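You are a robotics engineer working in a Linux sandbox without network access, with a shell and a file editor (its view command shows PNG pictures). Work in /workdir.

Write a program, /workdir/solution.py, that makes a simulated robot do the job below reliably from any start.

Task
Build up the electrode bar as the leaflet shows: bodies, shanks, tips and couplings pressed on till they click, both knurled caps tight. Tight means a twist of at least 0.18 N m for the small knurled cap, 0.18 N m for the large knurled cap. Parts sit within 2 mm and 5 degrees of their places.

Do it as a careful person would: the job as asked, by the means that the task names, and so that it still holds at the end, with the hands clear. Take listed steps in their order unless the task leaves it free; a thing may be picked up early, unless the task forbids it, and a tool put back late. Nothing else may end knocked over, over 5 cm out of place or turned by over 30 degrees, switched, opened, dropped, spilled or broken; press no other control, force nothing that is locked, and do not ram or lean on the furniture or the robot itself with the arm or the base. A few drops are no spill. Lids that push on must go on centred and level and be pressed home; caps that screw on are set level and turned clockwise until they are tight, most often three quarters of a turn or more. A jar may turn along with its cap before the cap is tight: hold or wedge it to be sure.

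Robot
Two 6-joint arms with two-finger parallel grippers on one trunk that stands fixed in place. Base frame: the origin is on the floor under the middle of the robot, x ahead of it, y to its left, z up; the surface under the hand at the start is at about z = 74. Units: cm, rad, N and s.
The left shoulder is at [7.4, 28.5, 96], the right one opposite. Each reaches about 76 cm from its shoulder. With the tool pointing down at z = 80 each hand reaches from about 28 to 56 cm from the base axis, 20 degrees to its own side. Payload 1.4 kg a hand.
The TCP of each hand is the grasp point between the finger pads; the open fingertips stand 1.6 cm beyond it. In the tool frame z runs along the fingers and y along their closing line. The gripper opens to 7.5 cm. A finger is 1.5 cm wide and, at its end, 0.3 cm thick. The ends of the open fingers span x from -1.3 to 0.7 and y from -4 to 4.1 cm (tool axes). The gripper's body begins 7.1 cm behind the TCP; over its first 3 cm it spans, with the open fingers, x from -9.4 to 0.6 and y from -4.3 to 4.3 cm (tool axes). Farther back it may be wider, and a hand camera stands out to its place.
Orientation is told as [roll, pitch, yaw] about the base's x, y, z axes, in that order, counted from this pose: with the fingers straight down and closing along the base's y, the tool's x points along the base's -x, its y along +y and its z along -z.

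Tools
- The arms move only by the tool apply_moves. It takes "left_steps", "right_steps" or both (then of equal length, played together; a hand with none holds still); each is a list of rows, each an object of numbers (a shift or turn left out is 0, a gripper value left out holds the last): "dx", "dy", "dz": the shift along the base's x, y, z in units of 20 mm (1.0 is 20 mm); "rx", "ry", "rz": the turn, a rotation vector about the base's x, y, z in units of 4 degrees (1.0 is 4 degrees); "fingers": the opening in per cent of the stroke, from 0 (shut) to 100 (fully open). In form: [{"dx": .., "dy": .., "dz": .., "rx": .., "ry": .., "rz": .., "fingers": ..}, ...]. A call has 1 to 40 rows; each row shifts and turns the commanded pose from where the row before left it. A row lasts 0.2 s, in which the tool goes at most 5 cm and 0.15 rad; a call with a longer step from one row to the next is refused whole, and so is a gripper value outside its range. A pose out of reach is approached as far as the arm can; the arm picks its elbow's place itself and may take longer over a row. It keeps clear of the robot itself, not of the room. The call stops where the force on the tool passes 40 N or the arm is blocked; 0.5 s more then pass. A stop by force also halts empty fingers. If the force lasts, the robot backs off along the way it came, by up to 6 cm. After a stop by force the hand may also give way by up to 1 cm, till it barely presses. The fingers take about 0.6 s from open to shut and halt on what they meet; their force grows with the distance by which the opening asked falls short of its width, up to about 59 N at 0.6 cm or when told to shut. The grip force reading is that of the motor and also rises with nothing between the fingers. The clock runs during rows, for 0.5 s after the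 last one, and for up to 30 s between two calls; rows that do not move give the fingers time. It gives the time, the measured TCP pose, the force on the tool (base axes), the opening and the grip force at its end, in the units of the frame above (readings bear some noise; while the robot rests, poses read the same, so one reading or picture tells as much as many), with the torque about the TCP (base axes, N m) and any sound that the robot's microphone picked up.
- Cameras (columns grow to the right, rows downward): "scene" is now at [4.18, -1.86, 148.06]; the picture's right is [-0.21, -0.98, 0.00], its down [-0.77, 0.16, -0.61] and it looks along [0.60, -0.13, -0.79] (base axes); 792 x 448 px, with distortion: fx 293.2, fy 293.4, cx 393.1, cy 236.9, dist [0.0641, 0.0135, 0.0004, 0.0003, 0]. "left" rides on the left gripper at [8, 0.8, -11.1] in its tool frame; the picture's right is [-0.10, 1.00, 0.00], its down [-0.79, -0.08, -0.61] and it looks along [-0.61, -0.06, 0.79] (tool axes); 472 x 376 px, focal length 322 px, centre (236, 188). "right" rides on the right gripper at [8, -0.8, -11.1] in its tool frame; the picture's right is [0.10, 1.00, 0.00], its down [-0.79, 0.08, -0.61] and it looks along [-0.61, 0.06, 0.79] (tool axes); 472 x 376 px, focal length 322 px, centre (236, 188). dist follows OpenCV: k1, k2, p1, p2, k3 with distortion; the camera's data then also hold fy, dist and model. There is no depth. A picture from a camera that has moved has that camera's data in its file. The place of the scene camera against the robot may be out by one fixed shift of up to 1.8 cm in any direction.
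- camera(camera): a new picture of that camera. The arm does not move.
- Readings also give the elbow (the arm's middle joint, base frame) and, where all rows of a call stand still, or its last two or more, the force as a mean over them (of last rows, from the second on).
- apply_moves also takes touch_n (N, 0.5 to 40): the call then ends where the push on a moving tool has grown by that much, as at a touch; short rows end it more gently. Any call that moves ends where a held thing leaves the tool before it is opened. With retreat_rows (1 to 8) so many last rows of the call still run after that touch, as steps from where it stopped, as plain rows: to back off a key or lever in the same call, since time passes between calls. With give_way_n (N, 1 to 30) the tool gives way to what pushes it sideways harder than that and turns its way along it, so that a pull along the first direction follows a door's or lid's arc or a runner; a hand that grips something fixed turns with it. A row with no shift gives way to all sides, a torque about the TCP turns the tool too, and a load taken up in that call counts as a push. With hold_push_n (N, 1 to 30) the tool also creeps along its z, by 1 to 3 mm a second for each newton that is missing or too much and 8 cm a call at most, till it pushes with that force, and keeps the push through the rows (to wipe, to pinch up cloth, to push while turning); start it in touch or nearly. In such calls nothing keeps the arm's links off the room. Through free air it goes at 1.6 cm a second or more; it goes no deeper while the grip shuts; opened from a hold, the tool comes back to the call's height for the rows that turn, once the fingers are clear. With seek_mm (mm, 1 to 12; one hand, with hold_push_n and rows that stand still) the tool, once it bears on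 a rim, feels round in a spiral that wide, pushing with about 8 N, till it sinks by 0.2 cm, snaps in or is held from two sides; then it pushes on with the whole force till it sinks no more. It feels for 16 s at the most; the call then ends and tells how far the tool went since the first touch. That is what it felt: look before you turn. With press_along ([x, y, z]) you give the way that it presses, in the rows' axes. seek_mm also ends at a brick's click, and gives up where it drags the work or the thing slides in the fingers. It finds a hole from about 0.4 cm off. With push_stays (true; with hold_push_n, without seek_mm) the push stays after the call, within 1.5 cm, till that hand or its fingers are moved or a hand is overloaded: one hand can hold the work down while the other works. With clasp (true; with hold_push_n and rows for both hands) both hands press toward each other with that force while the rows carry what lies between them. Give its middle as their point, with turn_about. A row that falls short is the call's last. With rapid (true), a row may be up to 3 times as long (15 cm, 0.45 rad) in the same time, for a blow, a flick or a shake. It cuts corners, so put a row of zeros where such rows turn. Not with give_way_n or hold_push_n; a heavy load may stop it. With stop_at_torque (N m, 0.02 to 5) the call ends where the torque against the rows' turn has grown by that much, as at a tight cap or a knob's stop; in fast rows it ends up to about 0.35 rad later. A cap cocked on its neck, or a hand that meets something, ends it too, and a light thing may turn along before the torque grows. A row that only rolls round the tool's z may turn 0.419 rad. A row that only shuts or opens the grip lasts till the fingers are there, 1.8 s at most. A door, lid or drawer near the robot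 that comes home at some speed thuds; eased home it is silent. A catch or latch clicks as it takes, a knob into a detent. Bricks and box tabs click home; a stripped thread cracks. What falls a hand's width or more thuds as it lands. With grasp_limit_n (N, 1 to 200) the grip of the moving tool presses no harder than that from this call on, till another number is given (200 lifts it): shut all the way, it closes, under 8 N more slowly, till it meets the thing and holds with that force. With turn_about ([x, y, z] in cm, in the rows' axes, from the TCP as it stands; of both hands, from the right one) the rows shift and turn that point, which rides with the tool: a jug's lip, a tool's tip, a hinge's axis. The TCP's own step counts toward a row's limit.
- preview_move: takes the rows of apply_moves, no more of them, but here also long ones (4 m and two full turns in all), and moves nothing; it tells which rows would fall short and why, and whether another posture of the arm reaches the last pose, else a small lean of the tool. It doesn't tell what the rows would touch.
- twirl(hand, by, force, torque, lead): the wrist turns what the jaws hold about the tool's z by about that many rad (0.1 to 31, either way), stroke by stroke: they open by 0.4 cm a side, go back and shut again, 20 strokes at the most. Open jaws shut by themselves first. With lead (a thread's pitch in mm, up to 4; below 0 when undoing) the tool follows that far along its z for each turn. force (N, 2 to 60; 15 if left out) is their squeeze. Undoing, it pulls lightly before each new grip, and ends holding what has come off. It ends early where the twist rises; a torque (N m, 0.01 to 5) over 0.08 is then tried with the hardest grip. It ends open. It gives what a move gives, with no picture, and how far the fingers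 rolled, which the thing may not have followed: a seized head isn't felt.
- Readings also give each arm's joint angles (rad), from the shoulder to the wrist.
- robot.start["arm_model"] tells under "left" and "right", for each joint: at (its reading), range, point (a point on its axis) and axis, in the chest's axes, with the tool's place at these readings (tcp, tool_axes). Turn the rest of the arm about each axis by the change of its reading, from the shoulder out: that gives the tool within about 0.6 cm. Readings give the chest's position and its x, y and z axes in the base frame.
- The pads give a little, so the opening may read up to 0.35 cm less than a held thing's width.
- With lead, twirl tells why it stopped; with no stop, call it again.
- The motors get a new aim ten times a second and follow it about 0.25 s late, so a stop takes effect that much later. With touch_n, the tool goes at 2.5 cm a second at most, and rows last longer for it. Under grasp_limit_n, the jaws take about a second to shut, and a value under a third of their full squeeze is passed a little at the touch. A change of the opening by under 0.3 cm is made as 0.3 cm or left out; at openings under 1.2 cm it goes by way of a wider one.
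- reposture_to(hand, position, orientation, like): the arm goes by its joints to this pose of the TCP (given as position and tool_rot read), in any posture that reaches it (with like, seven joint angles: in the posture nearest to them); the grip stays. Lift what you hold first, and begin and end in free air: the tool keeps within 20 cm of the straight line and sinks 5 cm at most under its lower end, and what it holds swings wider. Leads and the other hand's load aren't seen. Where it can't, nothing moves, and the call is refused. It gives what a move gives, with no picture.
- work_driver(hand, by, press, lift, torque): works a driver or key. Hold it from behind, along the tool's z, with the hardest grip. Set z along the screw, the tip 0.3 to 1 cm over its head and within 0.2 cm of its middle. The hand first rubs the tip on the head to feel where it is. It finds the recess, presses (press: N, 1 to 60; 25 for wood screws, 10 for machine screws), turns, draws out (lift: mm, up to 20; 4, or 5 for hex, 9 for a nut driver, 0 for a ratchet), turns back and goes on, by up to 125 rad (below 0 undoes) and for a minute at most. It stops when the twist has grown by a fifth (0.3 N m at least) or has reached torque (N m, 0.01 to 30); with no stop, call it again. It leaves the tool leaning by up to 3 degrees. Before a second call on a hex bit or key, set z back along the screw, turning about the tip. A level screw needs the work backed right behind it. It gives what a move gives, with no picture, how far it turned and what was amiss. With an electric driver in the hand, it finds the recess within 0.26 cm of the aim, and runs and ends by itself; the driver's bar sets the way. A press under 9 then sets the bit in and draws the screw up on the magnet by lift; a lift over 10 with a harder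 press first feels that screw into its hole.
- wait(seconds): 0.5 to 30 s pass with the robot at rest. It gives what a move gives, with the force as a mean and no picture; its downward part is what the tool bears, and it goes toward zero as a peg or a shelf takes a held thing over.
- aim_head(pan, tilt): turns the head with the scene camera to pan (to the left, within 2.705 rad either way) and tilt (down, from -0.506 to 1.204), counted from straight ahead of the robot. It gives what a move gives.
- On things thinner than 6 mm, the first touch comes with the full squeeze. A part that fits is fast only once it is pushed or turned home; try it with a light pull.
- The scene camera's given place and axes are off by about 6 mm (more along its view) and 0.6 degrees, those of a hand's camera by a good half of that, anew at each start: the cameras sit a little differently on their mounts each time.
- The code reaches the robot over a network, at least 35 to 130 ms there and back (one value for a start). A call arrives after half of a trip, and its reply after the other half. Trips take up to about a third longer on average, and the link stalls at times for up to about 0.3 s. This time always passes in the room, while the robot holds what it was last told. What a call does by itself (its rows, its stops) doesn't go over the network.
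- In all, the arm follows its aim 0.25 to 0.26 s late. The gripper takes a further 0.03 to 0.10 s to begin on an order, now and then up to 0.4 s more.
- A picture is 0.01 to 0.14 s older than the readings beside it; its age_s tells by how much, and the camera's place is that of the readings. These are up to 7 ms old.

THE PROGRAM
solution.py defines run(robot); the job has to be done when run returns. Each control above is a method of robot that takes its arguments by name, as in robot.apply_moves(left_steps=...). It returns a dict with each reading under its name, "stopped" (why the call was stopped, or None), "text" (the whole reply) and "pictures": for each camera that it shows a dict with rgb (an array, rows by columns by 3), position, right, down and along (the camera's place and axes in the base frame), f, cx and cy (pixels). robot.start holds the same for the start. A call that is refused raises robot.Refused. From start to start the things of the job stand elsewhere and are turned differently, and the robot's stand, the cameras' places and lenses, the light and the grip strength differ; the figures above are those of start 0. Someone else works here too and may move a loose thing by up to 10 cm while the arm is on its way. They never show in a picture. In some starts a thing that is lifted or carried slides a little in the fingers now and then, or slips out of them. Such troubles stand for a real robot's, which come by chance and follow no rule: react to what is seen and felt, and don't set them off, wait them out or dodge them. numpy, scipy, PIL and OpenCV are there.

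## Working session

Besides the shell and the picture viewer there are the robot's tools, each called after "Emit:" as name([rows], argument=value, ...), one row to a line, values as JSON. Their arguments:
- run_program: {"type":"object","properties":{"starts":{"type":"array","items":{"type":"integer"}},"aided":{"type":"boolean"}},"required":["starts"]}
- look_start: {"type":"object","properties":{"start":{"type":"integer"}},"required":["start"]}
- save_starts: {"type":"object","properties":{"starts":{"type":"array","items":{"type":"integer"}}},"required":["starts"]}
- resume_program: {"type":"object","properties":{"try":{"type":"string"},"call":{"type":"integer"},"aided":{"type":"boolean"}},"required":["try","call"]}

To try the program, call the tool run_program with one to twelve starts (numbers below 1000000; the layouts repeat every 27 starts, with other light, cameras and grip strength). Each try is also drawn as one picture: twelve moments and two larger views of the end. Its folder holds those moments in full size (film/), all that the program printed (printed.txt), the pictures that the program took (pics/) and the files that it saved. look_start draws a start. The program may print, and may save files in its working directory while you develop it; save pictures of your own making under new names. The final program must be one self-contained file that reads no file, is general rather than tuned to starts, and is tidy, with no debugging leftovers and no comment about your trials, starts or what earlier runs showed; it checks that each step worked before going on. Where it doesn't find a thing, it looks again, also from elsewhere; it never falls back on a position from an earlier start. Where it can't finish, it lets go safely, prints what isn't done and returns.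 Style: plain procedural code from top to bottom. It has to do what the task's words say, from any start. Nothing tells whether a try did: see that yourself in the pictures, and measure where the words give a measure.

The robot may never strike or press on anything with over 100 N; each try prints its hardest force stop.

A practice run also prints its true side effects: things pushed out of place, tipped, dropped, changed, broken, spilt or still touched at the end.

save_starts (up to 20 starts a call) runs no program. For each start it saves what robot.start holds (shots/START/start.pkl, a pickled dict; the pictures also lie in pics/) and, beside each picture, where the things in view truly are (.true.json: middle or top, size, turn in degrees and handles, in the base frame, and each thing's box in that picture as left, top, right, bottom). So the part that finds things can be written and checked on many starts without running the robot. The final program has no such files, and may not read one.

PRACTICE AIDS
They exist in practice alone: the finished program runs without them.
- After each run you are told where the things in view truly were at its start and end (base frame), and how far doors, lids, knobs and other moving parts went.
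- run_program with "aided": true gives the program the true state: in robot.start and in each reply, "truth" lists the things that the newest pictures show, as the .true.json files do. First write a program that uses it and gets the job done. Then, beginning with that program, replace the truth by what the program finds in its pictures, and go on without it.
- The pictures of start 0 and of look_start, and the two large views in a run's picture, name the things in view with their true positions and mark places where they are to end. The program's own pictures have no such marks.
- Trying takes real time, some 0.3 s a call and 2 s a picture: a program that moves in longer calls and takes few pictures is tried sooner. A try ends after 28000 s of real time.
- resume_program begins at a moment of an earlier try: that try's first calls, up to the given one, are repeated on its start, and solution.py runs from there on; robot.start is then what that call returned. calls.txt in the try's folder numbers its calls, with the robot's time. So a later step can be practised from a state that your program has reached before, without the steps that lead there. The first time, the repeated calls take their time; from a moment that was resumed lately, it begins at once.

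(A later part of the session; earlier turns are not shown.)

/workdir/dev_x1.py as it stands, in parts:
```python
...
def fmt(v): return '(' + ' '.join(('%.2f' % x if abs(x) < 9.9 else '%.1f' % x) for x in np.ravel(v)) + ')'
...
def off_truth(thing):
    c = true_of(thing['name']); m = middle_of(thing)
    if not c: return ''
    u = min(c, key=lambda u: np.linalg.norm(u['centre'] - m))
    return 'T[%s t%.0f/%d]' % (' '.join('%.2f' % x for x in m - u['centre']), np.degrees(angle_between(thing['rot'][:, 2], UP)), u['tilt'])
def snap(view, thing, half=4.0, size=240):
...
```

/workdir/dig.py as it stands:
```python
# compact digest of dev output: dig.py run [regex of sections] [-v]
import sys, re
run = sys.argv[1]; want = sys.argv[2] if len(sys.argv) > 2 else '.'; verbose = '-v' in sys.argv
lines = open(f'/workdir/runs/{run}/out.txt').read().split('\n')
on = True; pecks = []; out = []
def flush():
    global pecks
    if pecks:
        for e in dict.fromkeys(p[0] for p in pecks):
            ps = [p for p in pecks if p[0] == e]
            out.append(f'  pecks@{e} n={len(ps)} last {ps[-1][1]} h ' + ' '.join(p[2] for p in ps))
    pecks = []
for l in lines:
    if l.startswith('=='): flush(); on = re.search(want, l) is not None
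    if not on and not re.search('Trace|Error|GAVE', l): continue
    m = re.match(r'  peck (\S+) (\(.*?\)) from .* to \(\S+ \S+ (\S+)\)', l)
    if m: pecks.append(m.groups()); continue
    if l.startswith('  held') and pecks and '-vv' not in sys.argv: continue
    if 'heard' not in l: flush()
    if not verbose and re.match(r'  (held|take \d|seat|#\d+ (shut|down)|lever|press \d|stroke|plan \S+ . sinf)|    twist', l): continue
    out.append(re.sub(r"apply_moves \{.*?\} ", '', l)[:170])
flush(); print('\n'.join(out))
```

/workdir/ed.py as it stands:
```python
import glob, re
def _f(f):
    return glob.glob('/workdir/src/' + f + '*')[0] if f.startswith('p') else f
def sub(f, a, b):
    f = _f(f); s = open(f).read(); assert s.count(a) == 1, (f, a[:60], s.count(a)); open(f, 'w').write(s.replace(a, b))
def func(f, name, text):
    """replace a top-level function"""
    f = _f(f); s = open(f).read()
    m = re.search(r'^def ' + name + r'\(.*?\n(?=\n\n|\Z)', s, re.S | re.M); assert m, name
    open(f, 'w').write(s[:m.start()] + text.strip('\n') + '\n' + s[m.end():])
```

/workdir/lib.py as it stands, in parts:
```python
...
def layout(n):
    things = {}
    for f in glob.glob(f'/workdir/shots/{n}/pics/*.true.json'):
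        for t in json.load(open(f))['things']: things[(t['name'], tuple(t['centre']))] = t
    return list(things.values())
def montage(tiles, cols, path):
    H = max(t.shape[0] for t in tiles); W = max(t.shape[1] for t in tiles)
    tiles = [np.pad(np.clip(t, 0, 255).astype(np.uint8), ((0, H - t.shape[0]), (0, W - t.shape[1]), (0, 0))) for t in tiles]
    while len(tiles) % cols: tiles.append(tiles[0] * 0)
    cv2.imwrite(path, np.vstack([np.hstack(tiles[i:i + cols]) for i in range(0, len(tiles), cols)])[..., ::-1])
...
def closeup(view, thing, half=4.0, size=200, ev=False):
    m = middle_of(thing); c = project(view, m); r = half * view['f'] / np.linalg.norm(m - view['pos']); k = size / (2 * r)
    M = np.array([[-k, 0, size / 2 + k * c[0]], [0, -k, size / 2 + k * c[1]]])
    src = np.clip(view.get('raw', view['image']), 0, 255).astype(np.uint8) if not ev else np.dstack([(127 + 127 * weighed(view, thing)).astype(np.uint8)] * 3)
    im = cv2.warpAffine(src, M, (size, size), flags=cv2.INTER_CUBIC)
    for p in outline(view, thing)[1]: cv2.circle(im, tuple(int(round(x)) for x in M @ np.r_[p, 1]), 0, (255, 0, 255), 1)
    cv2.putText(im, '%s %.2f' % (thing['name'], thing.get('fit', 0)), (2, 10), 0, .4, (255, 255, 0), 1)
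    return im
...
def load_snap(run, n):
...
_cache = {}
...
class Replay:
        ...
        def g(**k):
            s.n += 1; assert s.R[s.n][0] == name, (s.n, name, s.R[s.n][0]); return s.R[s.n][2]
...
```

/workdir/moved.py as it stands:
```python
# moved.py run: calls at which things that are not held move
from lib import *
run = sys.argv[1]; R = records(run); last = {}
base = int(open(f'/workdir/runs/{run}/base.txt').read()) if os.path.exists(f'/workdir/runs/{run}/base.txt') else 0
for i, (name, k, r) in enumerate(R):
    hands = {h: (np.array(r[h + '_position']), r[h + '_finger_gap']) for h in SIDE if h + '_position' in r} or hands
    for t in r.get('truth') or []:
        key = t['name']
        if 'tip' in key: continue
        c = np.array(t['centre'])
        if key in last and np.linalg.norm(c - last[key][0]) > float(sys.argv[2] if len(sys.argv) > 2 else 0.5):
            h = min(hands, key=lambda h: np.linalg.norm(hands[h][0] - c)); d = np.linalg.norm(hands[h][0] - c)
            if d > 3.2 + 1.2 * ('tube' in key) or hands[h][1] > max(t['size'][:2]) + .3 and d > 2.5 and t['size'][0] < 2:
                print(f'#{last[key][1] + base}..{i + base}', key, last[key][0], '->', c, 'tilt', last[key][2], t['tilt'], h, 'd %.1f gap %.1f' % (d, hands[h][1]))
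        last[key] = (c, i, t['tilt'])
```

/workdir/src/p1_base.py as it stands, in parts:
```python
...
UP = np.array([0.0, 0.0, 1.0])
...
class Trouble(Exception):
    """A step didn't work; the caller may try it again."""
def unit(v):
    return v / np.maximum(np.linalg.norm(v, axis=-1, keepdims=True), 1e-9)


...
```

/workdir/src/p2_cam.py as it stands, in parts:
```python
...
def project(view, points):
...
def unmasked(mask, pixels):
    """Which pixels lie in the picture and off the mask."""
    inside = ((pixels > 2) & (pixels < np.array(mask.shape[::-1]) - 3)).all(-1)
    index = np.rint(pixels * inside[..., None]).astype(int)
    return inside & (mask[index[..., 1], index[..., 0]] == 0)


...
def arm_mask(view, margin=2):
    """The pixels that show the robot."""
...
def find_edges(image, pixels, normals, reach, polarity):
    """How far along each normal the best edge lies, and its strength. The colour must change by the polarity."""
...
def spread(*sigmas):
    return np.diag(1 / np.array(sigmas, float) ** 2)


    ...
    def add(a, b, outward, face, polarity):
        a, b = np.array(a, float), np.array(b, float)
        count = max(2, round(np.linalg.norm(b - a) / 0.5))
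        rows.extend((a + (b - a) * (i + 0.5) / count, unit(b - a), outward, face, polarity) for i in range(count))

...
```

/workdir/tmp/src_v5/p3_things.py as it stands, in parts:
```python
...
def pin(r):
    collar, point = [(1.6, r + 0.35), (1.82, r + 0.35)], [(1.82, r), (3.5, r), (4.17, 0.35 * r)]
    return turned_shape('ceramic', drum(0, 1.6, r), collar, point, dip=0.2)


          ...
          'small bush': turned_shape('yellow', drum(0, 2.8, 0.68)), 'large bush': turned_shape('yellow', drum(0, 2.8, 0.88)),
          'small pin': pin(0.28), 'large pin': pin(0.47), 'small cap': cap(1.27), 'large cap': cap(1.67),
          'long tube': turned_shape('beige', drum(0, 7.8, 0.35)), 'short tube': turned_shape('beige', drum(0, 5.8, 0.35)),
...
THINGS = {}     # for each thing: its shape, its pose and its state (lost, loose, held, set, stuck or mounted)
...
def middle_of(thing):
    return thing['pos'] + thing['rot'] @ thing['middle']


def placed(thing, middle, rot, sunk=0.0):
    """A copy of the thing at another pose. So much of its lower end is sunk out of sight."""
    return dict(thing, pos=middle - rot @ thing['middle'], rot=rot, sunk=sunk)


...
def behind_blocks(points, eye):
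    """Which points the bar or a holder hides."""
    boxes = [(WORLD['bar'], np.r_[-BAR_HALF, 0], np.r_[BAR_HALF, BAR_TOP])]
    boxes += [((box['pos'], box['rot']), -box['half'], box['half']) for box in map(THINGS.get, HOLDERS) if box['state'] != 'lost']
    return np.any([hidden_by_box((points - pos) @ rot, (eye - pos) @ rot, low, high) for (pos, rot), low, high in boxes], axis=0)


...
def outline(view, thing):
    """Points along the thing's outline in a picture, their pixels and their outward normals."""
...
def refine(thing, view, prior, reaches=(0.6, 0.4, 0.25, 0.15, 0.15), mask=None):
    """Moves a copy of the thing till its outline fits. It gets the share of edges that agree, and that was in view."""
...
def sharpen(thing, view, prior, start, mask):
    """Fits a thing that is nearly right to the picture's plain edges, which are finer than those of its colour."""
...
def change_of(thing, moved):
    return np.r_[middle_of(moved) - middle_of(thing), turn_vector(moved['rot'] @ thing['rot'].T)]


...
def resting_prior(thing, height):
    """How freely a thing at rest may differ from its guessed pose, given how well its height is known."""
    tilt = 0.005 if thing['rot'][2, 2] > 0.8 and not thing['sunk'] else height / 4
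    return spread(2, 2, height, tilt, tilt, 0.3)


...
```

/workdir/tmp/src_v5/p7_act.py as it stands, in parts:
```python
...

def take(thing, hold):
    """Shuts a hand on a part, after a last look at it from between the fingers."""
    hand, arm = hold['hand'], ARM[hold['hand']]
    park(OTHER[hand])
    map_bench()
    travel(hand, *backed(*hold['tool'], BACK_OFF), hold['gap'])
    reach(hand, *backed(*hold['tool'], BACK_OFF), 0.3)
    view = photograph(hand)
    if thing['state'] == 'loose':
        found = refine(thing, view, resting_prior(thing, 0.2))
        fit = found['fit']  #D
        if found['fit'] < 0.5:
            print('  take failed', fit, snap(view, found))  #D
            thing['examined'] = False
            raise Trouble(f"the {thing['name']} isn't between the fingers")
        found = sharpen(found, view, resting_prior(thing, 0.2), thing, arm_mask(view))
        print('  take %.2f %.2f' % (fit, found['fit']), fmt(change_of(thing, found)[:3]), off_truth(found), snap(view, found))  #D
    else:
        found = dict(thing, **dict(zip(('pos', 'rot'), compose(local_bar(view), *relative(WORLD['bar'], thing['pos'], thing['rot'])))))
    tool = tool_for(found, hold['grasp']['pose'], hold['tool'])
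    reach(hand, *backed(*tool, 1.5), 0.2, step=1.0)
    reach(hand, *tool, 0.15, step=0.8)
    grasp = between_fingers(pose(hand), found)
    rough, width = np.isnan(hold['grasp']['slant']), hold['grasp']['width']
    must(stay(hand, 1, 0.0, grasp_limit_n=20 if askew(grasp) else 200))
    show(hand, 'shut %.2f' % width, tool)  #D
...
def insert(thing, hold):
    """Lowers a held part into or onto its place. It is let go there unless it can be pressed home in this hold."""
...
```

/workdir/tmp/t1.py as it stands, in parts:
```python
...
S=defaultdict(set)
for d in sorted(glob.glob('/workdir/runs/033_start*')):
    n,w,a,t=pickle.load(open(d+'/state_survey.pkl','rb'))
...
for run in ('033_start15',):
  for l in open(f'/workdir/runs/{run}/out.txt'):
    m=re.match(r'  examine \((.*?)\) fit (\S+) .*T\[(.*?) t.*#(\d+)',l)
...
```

View /workdir/tmp/m.png

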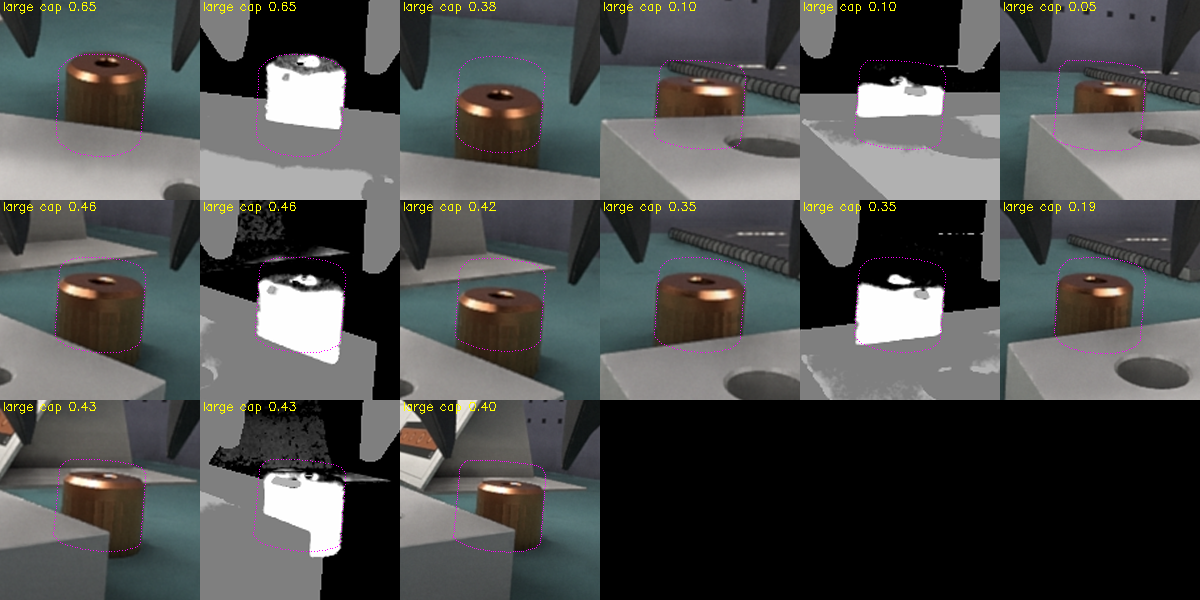

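```bash
cd /workdir; cat > tmp/e2.py <<'EOF'
import sys; sys.path.insert(0,'/workdir')
from ed import *
sub('p7', """        found = refine(thing, view, resting_prior(thing, 0.2))
        fit = found['fit']  #D
        if found['fit'] < 0.5:
            print('  take failed', fit, snap(view, found))  #D
            thing['examined'] = False
            raise Trouble(f"the {thing['name']} isn't between the fingers")
        found = sharpen(found, view, resting_prior(thing, 0.2), thing, arm_mask(view))
        print('  take %.2f %.2f' % (fit, found['fit']), fmt(change_of(thing, found)[:3]), off_truth(found), snap(view, found))  #D
""", """        found = ahead_of_fingers(thing, view)
        print('  take %.2f %.2f' % (found['rough'], found['fit']), fmt(change_of(thing, found)[:3]), off_truth(found), snap(view, found))  #D
        if found['rough'] < 0.4 or found['rough'] + found['fit'] < 1.1:
            thing['examined'] = False
            raise Trouble(f"the {thing['name']} isn't between the fingers")
""")
sub('p7', '''def take(thing, hold):''', '''def ahead_of_fingers(thing, view):
    """A loose part as the picture of a hand just over it shows it. The hand may be higher or lower than it is thought to be."""
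    prior, options = resting_prior(thing, 0.2), []
    for lift in (0.0, -0.5, 0.5):
        guess = dict(thing, pos=thing['pos'] + lift * UP)
        rough = refine(guess, view, prior)
        found = dict(sharpen(rough, view, prior, guess, arm_mask(view)), rough=rough['fit'])
        options.append((found['rough'] + found['fit'] - 0.4 * abs(lift), found))
    return max(options, key=lambda option: option[0])[1]


def take(thing, hold):''')
EOF
python3 tmp/e2.py
cat > tmp/tk.py <<'EOF'
import sys,re; sys.path.insert(0,'/workdir')
from lib import *
import lib
tiles=[]; N=0
for d in sorted(glob.glob('runs/033_start*')):
    run=os.path.basename(d); lib._cache.clear()
    for l in open(d+'/out.txt'):
        m=re.match(r'  take (\S+) (\S+) .*#(\d+)',l)
        if not m: continue
        view,old=load_snap(run,int(m.group(3))); thing=THINGS[old['name']]
        f=ahead_of_fingers(thing,view); N+=1
        ok=not(f['rough']<.4 or f['rough']+f['fit']<1.1)
        if np.linalg.norm(change_of(old,f)[:3])>.1 or ok==(m.group(1)=='failed') or f['rough']+f['fit']<1.3:
            print(run[9:],m.group(3),f['name'],m.group(1),m.group(2)[:4],'-> %.2f %.2f'%(f['rough'],f['fit']),ok,fmt(change_of(thing,f)[:3]),off_truth(old),off_truth(f)); tiles.append(closeup(view,f,size=160))
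print(N); montage(tiles,8,'tmp/m.png')
EOF
python3 tmp/tk.py
```

```text
0 323 small pin 0.96 0.76 -> 0.98 0.98 True (-0.26 0.04 0.56) T[-0.17 -0.13 0.05 t0/0] T[-0.35 -0.26 0.55 t0/0]
0 990 blue coupling 0.74 0.97 -> 0.95 1.00 True (0.05 0.08 0.27) T[-0.08 0.34 0.20 t90/90] T[-0.29 0.23 0.25 t89/90]
12 298 large pin 0.95 0.57 -> 0.92 0.86 True (-0.04 0.05 0.54) T[-0.13 0.08 -0.02 t0/0] T[-0.11 0.24 0.51 t0/0]
12 671 long shank 1.00 0.51 -> 1.00 0.86 True (0.21 -0.23 0.70) T[-0.02 1.78 0.16 t93/90] T[-0.02 0.31 0.68 t91/90]
12 977 blue coupling 0.83 0.67 -> 0.88 0.99 True (-0.55 0.20 0.37) T[-0.04 0.32 0.13 t97/97] T[-0.67 0.49 0.33 t97/97]
13 101 small body failed 0.30 -> 0.83 0.69 True (0.35 -0.98 0.51) T[0.24 -1.02 0.06 t90/90] T[0.24 -1.05 0.49 t90/90]
13 278 small pin 0.61 0.86 -> 0.92 0.84 True (-0.04 -0.05 0.46) T[0.08 -0.10 -0.00 t0/0] T[0.07 -0.07 0.47 t0/0]
14 354 small pin 0.53 0.39 -> 0.53 0.39 False (-0.02 -0.52 0.01) T[12.63 46.04 -2.32 t79/0] T[12.63 46.04 -2.32 t79/0]
15 157 large body 0.65 0.58 -> 0.89 0.85 True (-0.23 0.05 -0.47) T[-0.19 -0.72 -0.21 t91/90] T[-0.09 -0.08 -0.50 t91/90]
15 332 large bush 0.50 0.72 -> 1.00 1.00 True (0.22 0.19 -0.57) T[-0.28 -0.46 -0.26 t0/0] T[0.17 -0.24 -0.58 t0/0]
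15 713 large cap failed 0.40 -> 0.76 1.00 True (0.66 0.12 -0.51) T[0.60 0.32 -0.00 t0/0] T[0.15 0.24 -0.51 t0/0]
15 735 large cap failed 0.08 -> 0.69 0.41 False (-1.61 0.48 -0.55) T[0.72 0.02 0.00 t0/0] T[-1.22 0.85 -0.55 t0/0]
15 741 large cap failed 0.46 -> 0.81 0.98 True (0.21 0.28 -0.67) T[0.32 0.29 -0.06 t0/0] T[0.16 0.12 -0.67 t0/0]
15 747 large cap failed 0.34 -> 0.35 0.48 False (0.18 0.52 0.11) T[0.65 0.10 -0.00 t0/0] T[0.16 0.34 0.11 t0/0]
15 753 large cap failed 0.31 -> 0.86 0.97 True (0.39 0.38 -0.80) T[-0.22 -0.26 -0.03 t0/0] T[0.38 0.31 -0.80 t0/0]
15 762 large cap failed 0.46 -> 0.86 1.00 True (0.19 0.33 -0.57) T[-1.64 -0.30 -0.04 t0/0] T[0.05 0.19 -0.57 t0/0]
15 768 large cap failed 0.40 -> 0.63 0.80 True (-0.01 -0.09 -0.59) T[0.30 0.23 -0.07 t0/0] T[-0.02 -0.11 -0.59 t0/0]
15 775 large cap failed 0.21 -> 0.55 0.51 False (-0.55 0.79 -0.60) T[0.48 0.14 -0.03 t0/0] T[-0.64 0.67 -0.60 t0/0]
15 782 large cap failed 0.45 -> 0.94 1.00 True (0.07 0.26 -0.54) T[0.56 0.26 -0.01 t0/0] T[0.06 0.19 -0.54 t0/0]
16 68 small body failed 0.02 -> 0.03 0.17 False (-0.01 -0.57 0.00) T[-2.98 -0.88 -0.02 t90/90] T[-2.99 -0.88 -0.01 t90/90]
16 553 long tube 0.69 0.89 -> 1.00 1.00 True (0.15 -0.42 0.49) T[-0.09 -0.21 -0.04 t1/0] T[0.03 -0.19 0.48 t0/0]
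2 272 small pin 0.92 0.82 -> 1.00 1.00 True (-0.11 -0.15 0.57) T[0.05 0.03 0.03 t0/0] T[-0.27 -0.05 0.55 t0/0]
2 298 large pin 0.51 0.82 -> 0.77 0.89 True (0.13 -0.01 0.50) T[0.28 -0.07 -0.04 t0/0] T[0.35 -0.10 0.48 t0/0]
7 186 large body failed 0.05 -> 0.05 0.27 False (0.59 0.28 -0.03) T[-5.80 0.71 -0.02 t90/90] T[-5.64 0.92 -0.06 t90/90]
7 337 small pin 0.62 0.92 -> 0.95 0.93 True (0.50 0.22 -0.39) T[-0.55 -0.25 -0.04 t0/1] T[-0.03 0.09 -0.38 t0/1]
7 410 small cap 0.65 1.00 -> 1.00 1.00 True (-0.04 -0.08 0.50) T[0.02 0.33 0.28 t0/0] T[0.04 0.33 0.50 t0/0]
7 958 short shank failed 0.12 -> 0.51 0.55 False (0.79 0.38 0.54) T[-1.51 -0.20 -0.00 t90/90] T[-1.93 0.32 0.50 t91/90]
9 962 short shank failed 0.10 -> 0.10 0.40 False (0.18 0.20 0.04) T[1.73 0.25 -0.03 t90/90] T[1.69 0.22 0.01 t90/90]
215
```

View /workdir/tmp/m.png

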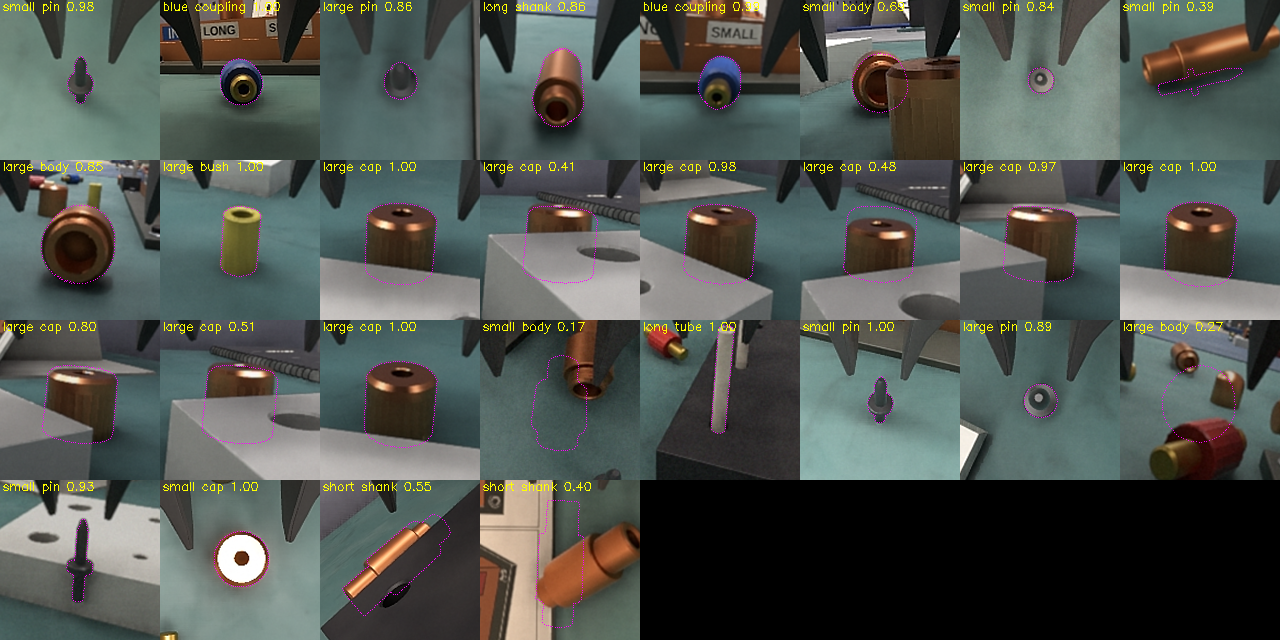

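```bash
cd /workdir; for p in "0 323" "12 298" "13 278" "2 272" "2 298" "7 337" "7 410" "16 553" "12 671" "12 977" "0 990" "15 332"; do set -- $p; echo "-- $p"; grep -B1 -A4 "take .*#$2\$" runs/033_start$1/out.txt | grep -E "plan|held|take" | cut -c1-110; done
```

```text
-- 0 323
  plan 0.0 r s0 l3.0 c0.0 yaw30 -> r s0 l3.0 c0.0 yaw100 
  take 0.96 0.76 (-0.08 0.17 0.07) T[-0.17 -0.13 0.05 t0/0] #323
  held 0.67 (-0.06 0.02 -0.06) 0.3deg T[-0.16 -0.05 0.12 t1/0] #329
  plan 0.0 r sinf l0.0 c0.0 yaw30 -> r sinf l0.0 c0.0 yaw100 
-- 12 298
  plan 0.1 r s-12 l3.0 c0.0 yaw-91 -> r s-12 l3.0 c0.0 yaw120 
  take 0.95 0.57 (-0.06 -0.12 0.02) T[-0.13 0.08 -0.02 t0/0] #298
  held 0.60 (0.08 -0.01 0.00) -0.0deg T[-0.17 0.20 0.03 t0/0] #304
  plan 0.0 r sinf l0.0 c0.0 yaw-91 -> r sinf l0.0 c0.0 yaw120 
-- 13 278
  plan 0.4 r s-25 l3.0 c0.2 yaw-92 -> r s-25 l3.0 c0.2 yaw150 
  take 0.61 0.86 (-0.03 -0.08 -0.02) T[0.08 -0.10 -0.00 t0/0] #278
  held 0.53 (0.03 -0.05 -0.01) 0.1deg T[0.10 -0.06 0.08 t0/0] #283
  plan 0.2 r sinf l0.0 c0.2 yaw-92 -> r sinf l0.0 c0.2 yaw150 
-- 2 272
  plan 0.0 r s0 l3.0 c0.0 yaw11 -> r s0 l3.0 c0.0 yaw110 
  take 0.92 0.82 (0.21 -0.07 0.05) T[0.05 0.03 0.03 t0/0] #272
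  held 0.71 (-0.02 -0.01 -0.04) 0.6deg T[0.00 -0.03 -0.04 t1/0] #279
  plan 0.0 r sinf l0.0 c0.0 yaw21 -> r sinf l0.0 c0.0 yaw110 
-- 2 298
  plan 0.8 r s-25 l3.0 c0.6 yaw110 -> r s-25 l3.0 c0.2 yaw120 
  take 0.51 0.82 (0.07 0.02 -0.03) T[0.28 -0.07 -0.04 t0/0] #298
  held 0.69 (0.01 0.01 0.03) -0.1deg T[0.19 -0.13 -0.00 t1/1] #305
  plan 0.2 r sinf l0.0 c0.6 yaw110 -> r sinf l0.0 c0.2 yaw120 
-- 7 337
  plan 0.9 r s40 l3.2 c0.5 yaw32 -> r s40 l3.2 c0.5 yaw9 
  take 0.62 0.92 (-0.02 -0.12 -0.05) T[-0.55 -0.25 -0.04 t0/1] #337
  held 0.71 (0.04 -0.01 0.16) 0.3deg T[-0.41 -0.25 -0.07 t1/1] #343
  plan 0.5 r sinf l0.0 c0.5 yaw82 -> r sinf l0.0 c0.5 yaw9 
-- 7 410
  plan 0.4 l s-25 l2.0 c0.2 yaw-119 -> l s-25 l2.0 c0.2 yaw-141 
  take 0.65 1.00 (-0.06 -0.09 0.29) T[0.02 0.33 0.28 t0/0] #410
  held 0.92 (-0.13 0.02 -0.11) 0.2deg T[0.05 0.23 0.30 t0/0] #415
  plan 0.2 l sinf l0.0 c0.2 yaw91 -> l sinf l0.0 c0.2 yaw-141 
-- 16 553
  plan 0.5 r s30 l6.7 c0.3 yaw11 -> r s30 l6.7 c0.3 yaw-0 
  take 0.69 0.89 (0.03 -0.45 -0.04) T[-0.09 -0.21 -0.04 t1/0] #553
  held 0.68 (-0.05 -0.00 0.04) 0.3deg T[0.10 -0.10 0.01 t1/0] #559
  plan 0.3 r sinf l0.0 c0.3 yaw11 -> r sinf l0.0 c0.3 yaw-0 
-- 12 671
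  plan 1.6 r s-48 l3.8 c0.9 yaw85 -> r s-48 l3.8 c0.7 yaw150 
  take 1.00 0.51 (0.22 1.25 0.19) T[-0.02 1.78 0.16 t93/90] #671
  held 0.49 (-0.07 -0.02 -0.14) -2.5deg T[-0.06 1.77 0.43 t95/89] #681
  plan 0.7 r sinf l0.0 c0.6 yaw85 -> r sinf l0.0 c0.7 yaw150 
-- 12 977
  plan 3.1 r s-48 l2.8 c1.5 yaw-22 -> r s-48 l2.8 c1.6 yaw160 
  take 0.83 0.67 (0.07 0.03 0.17) T[-0.04 0.32 0.13 t97/97] #977
  held 0.80 (-0.05 0.03 -0.04) -1.6deg T[-0.05 0.22 0.21 t98/97] #984
  plan 1.0 r sinf l0.0 c0.6 yaw-21 -> r sinf l0.0 c1.0 yaw160 
-- 0 990
  plan 2.6 l s-40 l2.8 c1.5 yaw30 -> l s-40 l2.8 c1.1 yaw70 
  take 0.74 0.97 (0.27 0.19 0.22) T[-0.08 0.34 0.20 t90/90] #990
  held 0.87 (0.13 -0.01 0.06) 0.5deg T[-0.11 0.32 0.16 t90/90] #998
  plan 1.1 l sinf l0.0 c0.7 yaw30 -> l sinf l0.0 c1.1 yaw70 
-- 15 332
  plan 2.7 r s40 l2.5 c1.1 yaw22 -> r s40 l2.5 c1.6 yaw41 
  take 0.50 0.72 (-0.24 -0.03 -0.25) T[-0.28 -0.46 -0.26 t0/0] #332
  held 0.81 (-0.02 -0.01 0.28) -0.3deg T[-0.01 -0.30 -0.36 t1/1] #337
  plan 0.5 r sinf l0.0 c0.4 yaw70 -> r sinf l0.0 c0.5 yaw31 
```

```bash
cd /workdir; python3 - <<'EOF'
import sys,re; sys.path.insert(0,'/workdir')
from lib import *
seen=set()
for t in layout(0)+layout(1):
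    if t['name'] not in seen and t.get('tilt',0) in (0,90): seen.add(t['name']); print(t['name'],t['size'],t['tilt'])
tiles=[]
for run,n in (('0',329),('12',304),('2',279),('2',305),('7',343),('13',283),('7',337),('2',272)):
    view,f=load_snap('033_start'+run,n); tiles.append(closeup(view,f,half=2.4,size=320))
montage(tiles,4,'tmp/m.png')
EOF
```

```text
long water tube [0.7, 0.7, 7.8] 0
short water tube [0.7, 0.7, 5.8] 0
small insulating bush [1.4, 1.4, 2.8] 0
small ceramic pin [1.3, 1.3, 4.2] 0
large insulating bush [1.8, 1.8, 2.8] 0
large ceramic pin [1.7, 1.7, 4.2] 0
long copper shank [2.2, 2.2, 7.6] 90
domed welding tip [2.0, 2.0, 2.3] 0
short copper shank [2.2, 2.2, 5.6] 90
small electrode body [2.6, 2.6, 4.4] 90
small knurled cap [2.6, 2.6, 2.8] 0
large electrode body [3.4, 3.4, 4.4] 90
large knurled cap [3.4, 3.4, 2.8] 0
blue water coupling [2.0, 2.0, 4.8] 90
red water coupling [2.0, 2.0, 4.8] 90
black shank holder [10.4, 17.0, 2.8] 0
```

View /workdir/tmp/m.png

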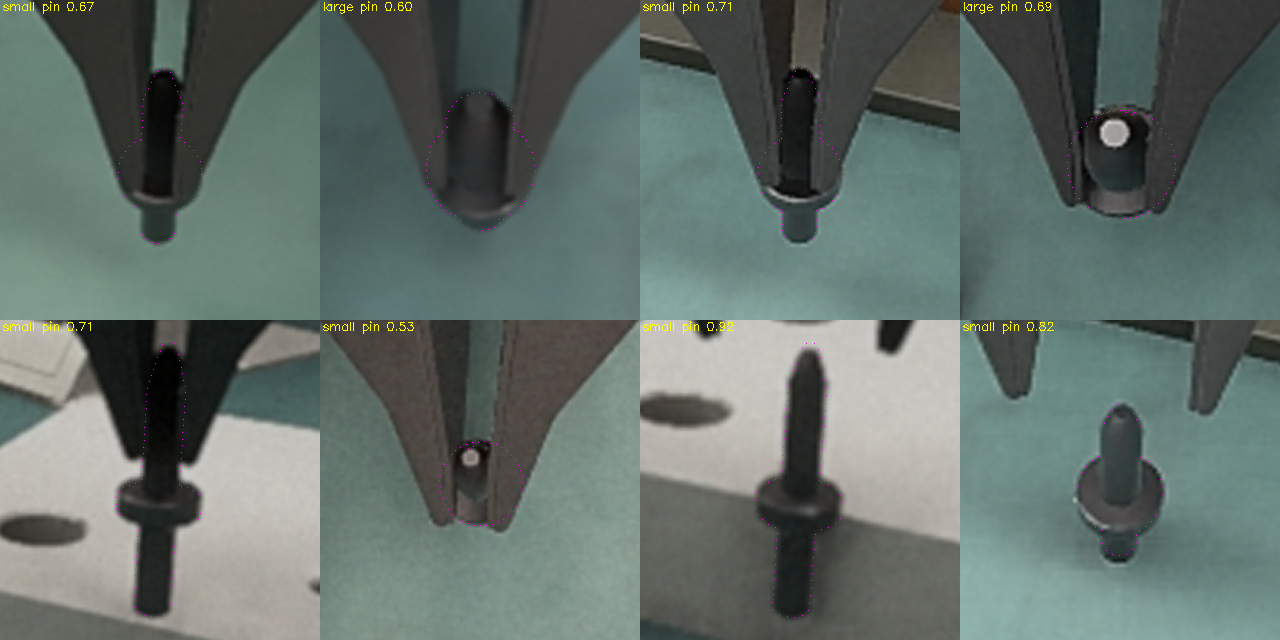

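```bash
cd /workdir; cat > tmp/rad.py <<'EOF'
import sys,re; sys.path.insert(0,'/workdir')
from lib import *
import lib, collections
res=collections.defaultdict(list)
for d in sorted(glob.glob('runs/033_start*')):
    run=os.path.basename(d); lib._cache.clear()
    if run.endswith(('15','17')): continue
    for l in open(d+'/out.txt'):
        m=re.match(r'  take (\d\S+) (\S+) .*#(\d+)',l)
        if not m: continue
        view,f=load_snap(run,int(m.group(3)))
        f=placed(f,np.r_[middle_of(f)],f['rot'],f['sunk'])
        points,pixels,normals=outline(view,f)
        seen=unmasked(arm_mask(view),pixels)&~behind_blocks(points,view['pos'])
        sh,st=find_edges(view['image'],pixels[seen],normals[seen],3,np.zeros((seen.sum(),3)))
        ok=st>5; sc=np.linalg.norm(middle_of(f)-view['pos'])/view['f']
        ax=unit(project(view,middle_of(f)+.1*f['rot'][:,2])-project(view,middle_of(f))); side=np.abs(normals[seen]@ax)<.4
        if (ok&side).sum()>10: res[f['name'].replace('first','').replace('second','')].append((np.median(sh[ok&side])*sc,np.median(sh[ok&~side])*sc if (ok&~side).sum()>5 else np.nan,middle_of(f)[2]-middle_of(THINGS[f['name']])[2]))
for k,v in res.items(): print(k,len(v),np.round(np.nanmedian(v,axis=0),3))
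EOF
python3 tmp/rad.py
```

```text
small body 20 [0.   0.   0.07]
large body 16 [-0.    0.    0.15]
small bush 11 [0.01 0.   0.09]
large bush 11 [0.   0.   0.09]
small pin 8 [0.   0.01 0.05]
large pin 10 [0.01 0.01 0.04]
small cap 10 [0.   0.   0.11]
large cap 10 [0.   0.   0.14]
long tube 10 [-0.    0.    0.01]
short tube 10 [-0.   -0.    0.04]
long shank 13 [0.   0.   0.19]
short shank 19 [0.   0.   0.16]
 tip 14 [0.01 0.01 0.16]
blue coupling 11 [0.   0.   0.04]
red coupling 10 [-0.    0.    0.05]
```

```bash
cd /workdir; python3 - <<'EOF'
import sys; sys.path.insert(0,'/workdir')
from ed import *
sub('p3',"'small pin': pin(0.28), 'large pin': pin(0.47)","'small pin': pin(0.295), 'large pin': pin(0.49)")
sub('p3',"[(1.6, r + 0.35), (1.82, r + 0.35)], [(1.82, r)","[(1.6, r + 0.35), (1.84, r + 0.35)], [(1.84, r)")
sub('p7',"- 0.4 * abs(lift), found))","- 0.6 * abs(lift), found))")
EOF
python3 tmp/tk.py | grep -v " False " | cut -c1-130
```

```text
12 671 long shank 1.00 0.51 -> 1.00 0.86 True (0.21 -0.23 0.70) T[-0.02 1.78 0.16 t93/90] T[-0.02 0.31 0.68 t91/90]
12 977 blue coupling 0.83 0.67 -> 0.88 0.99 True (-0.55 0.20 0.37) T[-0.04 0.32 0.13 t97/97] T[-0.67 0.49 0.33 t97/97]
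13 101 small body failed 0.30 -> 0.83 0.69 True (0.35 -0.98 0.51) T[0.24 -1.02 0.06 t90/90] T[0.24 -1.05 0.49 t90/90]
14 512 small pin 0.90 0.89 -> 0.95 0.89 True (0.12 0.02 0.13) T[0.06 -0.05 0.02 t0/0] T[0.23 -0.05 -0.03 t0/0]
15 157 large body 0.65 0.58 -> 0.89 0.85 True (-0.23 0.05 -0.47) T[-0.19 -0.72 -0.21 t91/90] T[-0.09 -0.08 -0.50 t91/90]
15 332 large bush 0.50 0.72 -> 1.00 1.00 True (0.22 0.19 -0.57) T[-0.28 -0.46 -0.26 t0/0] T[0.17 -0.24 -0.58 t0/0]
15 392 small pin 0.97 0.95 -> 0.93 1.00 True (-0.06 -0.23 -0.05) T[-0.18 0.03 0.02 t0/0] T[-0.02 0.14 -0.07 t0/0]
15 713 large cap failed 0.40 -> 0.76 1.00 True (0.66 0.12 -0.51) T[0.60 0.32 -0.00 t0/0] T[0.15 0.24 -0.51 t0/0]
15 741 large cap failed 0.46 -> 0.81 0.98 True (0.21 0.28 -0.67) T[0.32 0.29 -0.06 t0/0] T[0.16 0.12 -0.67 t0/0]
15 753 large cap failed 0.31 -> 0.86 0.97 True (0.39 0.38 -0.80) T[-0.22 -0.26 -0.03 t0/0] T[0.38 0.31 -0.80 t0/0]
15 762 large cap failed 0.46 -> 0.86 1.00 True (0.19 0.33 -0.57) T[-1.64 -0.30 -0.04 t0/0] T[0.05 0.19 -0.57 t0/0]
15 768 large cap failed 0.40 -> 0.63 0.80 True (-0.01 -0.09 -0.59) T[0.30 0.23 -0.07 t0/0] T[-0.02 -0.11 -0.59 t0/0]
15 782 large cap failed 0.45 -> 0.94 1.00 True (0.07 0.26 -0.54) T[0.56 0.26 -0.01 t0/0] T[0.06 0.19 -0.54 t0/0]
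16 553 long tube 0.69 0.89 -> 1.00 1.00 True (0.15 -0.42 0.49) T[-0.09 -0.21 -0.04 t1/0] T[0.03 -0.19 0.48 t0/0]
4 298 small pin 0.98 0.93 -> 0.99 0.96 True (-0.01 -0.14 -0.01) T[-0.30 -0.13 0.02 t0/0] T[-0.17 -0.11 -0.03 t0/0]
7 382 large pin 0.90 0.92 -> 0.95 0.96 True (-0.14 -0.11 0.02) T[0.05 0.07 0.08 t0/0] T[0.20 0.01 0.01 t0/0]
7 410 small cap 0.65 1.00 -> 1.00 1.00 True (-0.04 -0.08 0.50) T[0.02 0.33 0.28 t0/0] T[0.04 0.33 0.50 t0/0]
9 338 large pin 0.77 0.87 -> 0.78 0.88 True (0.20 0.26 0.00) T[0.31 0.28 0.04 t0/0] T[0.38 0.36 -0.01 t0/0]
215
```

```bash
cd /workdir; python3 dig.py 033_start2 'long shank' -v | head -14 | cut -c1-200; python3 dig.py 033_start4 'small body' -v | head -24; python3 moved.py 033_start4 | head -20
```

```text
left 4 (0.07 0.19 0.18 1.72 2.30 0.09) (0.56 -0.55 -0.15) (7.99 0.97 -10.9)
right 4 (-0.02 0.08 -0.04 1.31 0.15 -0.13) (0.69 -0.06 -0.07) (8.06 -0.78 -11.0)
bar (48.2 -11.0 74.0) (0.00 0.00 0.17) lost []
== long shank t 1062.6
  examine (57.0 -3.87 74.8) fit 0.91 seen 1.00 lead 0.23 T[0.27 0.13 -0.27 t90/90] #679
  examine (56.9 -3.86 75.1) fit 0.96 seen 1.00 lead 0.20 T[0.25 0.14 0.01 t90/90] #682
  plan 5.6 r s112 l2.6 c0.8 yaw29 -> r s112 l2.6 c0.7 yaw90 (36.0 -24.0 75.1)
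  take 1.00 0.73 (0.13 -0.00 0.01) T[0.38 0.14 0.02 t90/90] #685
  #688 shut 2.14 err (0.06 0.03 -0.37) 0.2deg gap 2.15
  held 0.78 (0.10 -0.01 -0.20) -0.8deg T[0.28 0.13 0.26 t89/90] #690
  plan inf l s0 l6.3 cinf yaw120 -> l s0 l6.3 cinf yaw0 
  TROUBLE there is no way to bring the long shank to its place 690
  held 0.92 (0.07 -0.00 -0.09) 0.7deg T[0.18 0.01 0.27 t90/90] #692
  plan inf l s0 l6.3 cinf yaw120 -> l s0 l6.3 cinf yaw0 
left 4 (0.34 0.23 -0.04 -1.90 1.15 -2.81) (-0.78 -0.18 0.18) (8.69 0.64 -11.5)
right 4 (0.36 0.48 0.45 -1.50 1.33 -0.47) (-0.39 0.11 0.62) (7.97 -1.21 -10.9)
bar (47.9 -1.02 74.0) (0.00 0.00 -0.19) lost []
== small body t 105.8
  examine (45.7 -40.6 75.3) fit 0.91 seen 1.00 lead 0.47 T[-0.21 -0.11 -0.02 t90/90] #68
  plan 5.3 r s-90 l2.3 c0.0 yaw-56 -> r s-90 l2.3 c0.0 yaw-60 (42.0 -24.0 75.3)
  take 0.91 0.93 (0.01 0.02 -0.00) T[-0.20 -0.09 -0.03 t90/90] #71
  #75 shut 2.56 err (0.11 -0.07 0.09) 0.2deg gap 2.52
  held 0.89 (0.08 0.02 -0.12) 1.1deg T[-0.18 -0.04 0.13 t89/90] #77
  plan 5.3 r sinf l0.0 c0.0 yaw-56 -> r sinf l0.0 c0.0 yaw-60 (42.0 -24.0 75.3)
  held 0.89 (0.02 0.00 -0.03) 0.2deg T[-0.25 -0.08 0.06 t90/91] #80
  #83 down err (0.11 0.02 0.09) 0.2deg gap 2.52
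  examine (42.1 -24.0 75.3) fit 0.22 seen 1.00 lead 0.01 T[0.11 0.22 -0.02 t90/90] #89
  examine (41.6 -24.3 75.3) fit 0.90 seen 1.00 lead 0.40 T[-0.39 -0.11 -0.02 t90/90] #92
  plan 2.7 l s-40 l3.3 c1.5 yaw-60 -> l s-40 l3.3 c1.3 yaw70 
  take 0.75 0.60 (0.78 -2.15 -0.02) T[0.39 -2.26 -0.04 t90/90] #96
  #104 shut 2.56 err (-0.12 -0.24 0.31) 0.2deg gap 2.52
  held 0.58 (-0.12 0.00 -0.13) 0.8deg T[0.41 -2.38 0.15 t88/89] #106
  plan 0.8 l sinf l0.0 c0.7 yaw-69 -> l sinf l0.0 c0.8 yaw70 
  seat (-0.03 -0.27 -0.34) (0.43 0.49)
  held 0.65 (-0.11 -0.02 0.11) 0.1deg T[-0.18 -0.31 -2.08 t0/4] #109
  pecks@1.6 n=1 last (-0.03 -0.27) h 0.45
  in (-0.23 0.07 -0.19) F (-2.90 0.30 0.90)
  left T[1.44 2.18 -0.72 t0/90]
#114..115 small electrode body [48.   2.4 80.4] -> [46.5  0.  79.5] tilt 4 90 left d 3.5 gap 3.9
#129..130 small electrode body [46.7 -0.8 79.5] -> [45.8 -1.7 79.5] tilt 90 90 left d 4.7 gap 3.9
#130..131 small electrode body [45.8 -1.7 79.5] -> [34.3  9.5 75.4] tilt 90 72 left d 16.8 gap 3.9
#130..131 blue water coupling [32.3 10.3 75. ] -> [30.1 11.1 75. ] tilt 90 90 left d 21.0 gap 3.9
#131..132 blue water coupling [30.1 11.1 75. ] -> [80.5 59.9  1. ] tilt 90 90 left d 106.0 gap 0.0
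#132..133 blue water coupling [80.5 59.9  1. ] -> [85.  64.7  1. ] tilt 90 90 left d 110.2 gap 0.0
#133..134 blue water coupling [85.  64.7  1. ] -> [85.6 65.4  1. ] tilt 90 90 left d 110.8 gap 0.0
#134..135 blue water coupling [85.6 65.4  1. ] -> [86.9 66.7  1. ] tilt 90 90 left d 111.7 gap 0.0
```

```bash
cd /workdir; cat > tmp/tk2.py <<'EOF'
import sys,re; sys.path.insert(0,'/workdir')
from lib import *
tiles=[]
for run,n in (('4',96),('12',671),('13',101),('15',157)):
    view,f=load_snap('033_start'+run,n); thing=THINGS[f['name']]
    tiles+= [closeup(view,thing,half=3),closeup(view,thing,half=3,ev=True),closeup(view,f,half=3)]
    for sig in (0.15,):
        prior=spread(sig,sig,sig,.05,.05,.05); g=refine(thing,view,prior); h=sharpen(g,view,prior,thing,arm_mask(view)); tiles.append(closeup(view,h,half=3)); print(run,n,g['fit'],h['fit'],off_truth(thing),off_truth(h))
for n in (106,109): view,f=load_snap('033_start4',n); tiles.append(closeup(view,f,half=3))
montage(tiles,6,'tmp/m.png')
EOF
python3 tmp/tk2.py; grep -h "  take [01]" runs/033_start*/out.txt | awk '{gsub(/[()]/,""); d=sqrt($4*$4+$5*$5); if (d>0.6) print}'
```

```text
4 96 0.1111111111111111 0.4266666666666667 T[-0.39 -0.11 -0.02 t90/90] T[-0.41 -0.13 0.02 t90/90]
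12 671 0.3302752293577982 0.42727272727272725 T[-0.23 0.53 -0.02 t90/90] T[-0.16 0.53 -0.02 t90/90]
13 101 0.02702702702702703 0.35064935064935066 T[-0.10 -0.07 -0.02 t90/90] T[-0.13 -0.05 -0.06 t90/90]
15 157 0.1527777777777778 0.3146067415730337 T[0.14 -0.13 -0.03 t90/90] T[0.11 -0.13 -0.06 t90/90]
  take 0.94 0.96 0.52 0.51 0.06 T[0.38 0.60 0.06 t1/0] #691
  take 0.88 0.70 0.50 -0.94 0.13 T[0.20 -0.82 0.11 t89/90] #89
  take 1.00 0.51 0.22 1.25 0.19 T[-0.02 1.78 0.16 t93/90] #671
  take 1.00 0.75 0.35 0.84 0.07 T[0.26 1.14 0.04 t88/90] #749
  take 0.65 0.58 -0.34 -0.59 -0.18 T[-0.19 -0.72 -0.21 t91/90] #157
  take 0.86 0.95 0.65 -0.24 0.06 T[0.61 -0.12 0.04 t1/0] #583
  take 0.53 0.86 -0.25 -0.81 0.04 T[-0.17 -0.20 0.02 t90/90] #78
  take 1.00 1.00 -0.33 0.72 -0.02 T[0.35 0.58 0.03 t0/0] #821
  take 0.96 0.99 0.88 0.01 0.14 T[0.81 0.46 0.11 t0/0] #655
  take 0.75 0.60 0.78 -2.15 -0.02 T[0.39 -2.26 -0.04 t90/90] #96
  take 0.91 0.81 0.52 0.43 0.00 T[0.44 0.56 -0.02 t0/0] #653
  take 0.84 0.55 -0.12 0.88 0.02 T[-0.24 1.24 -0.00 t90/90] #863
  take 0.91 0.93 -0.82 -0.04 0.17 T[-0.41 0.18 0.14 t91/90] #950
```

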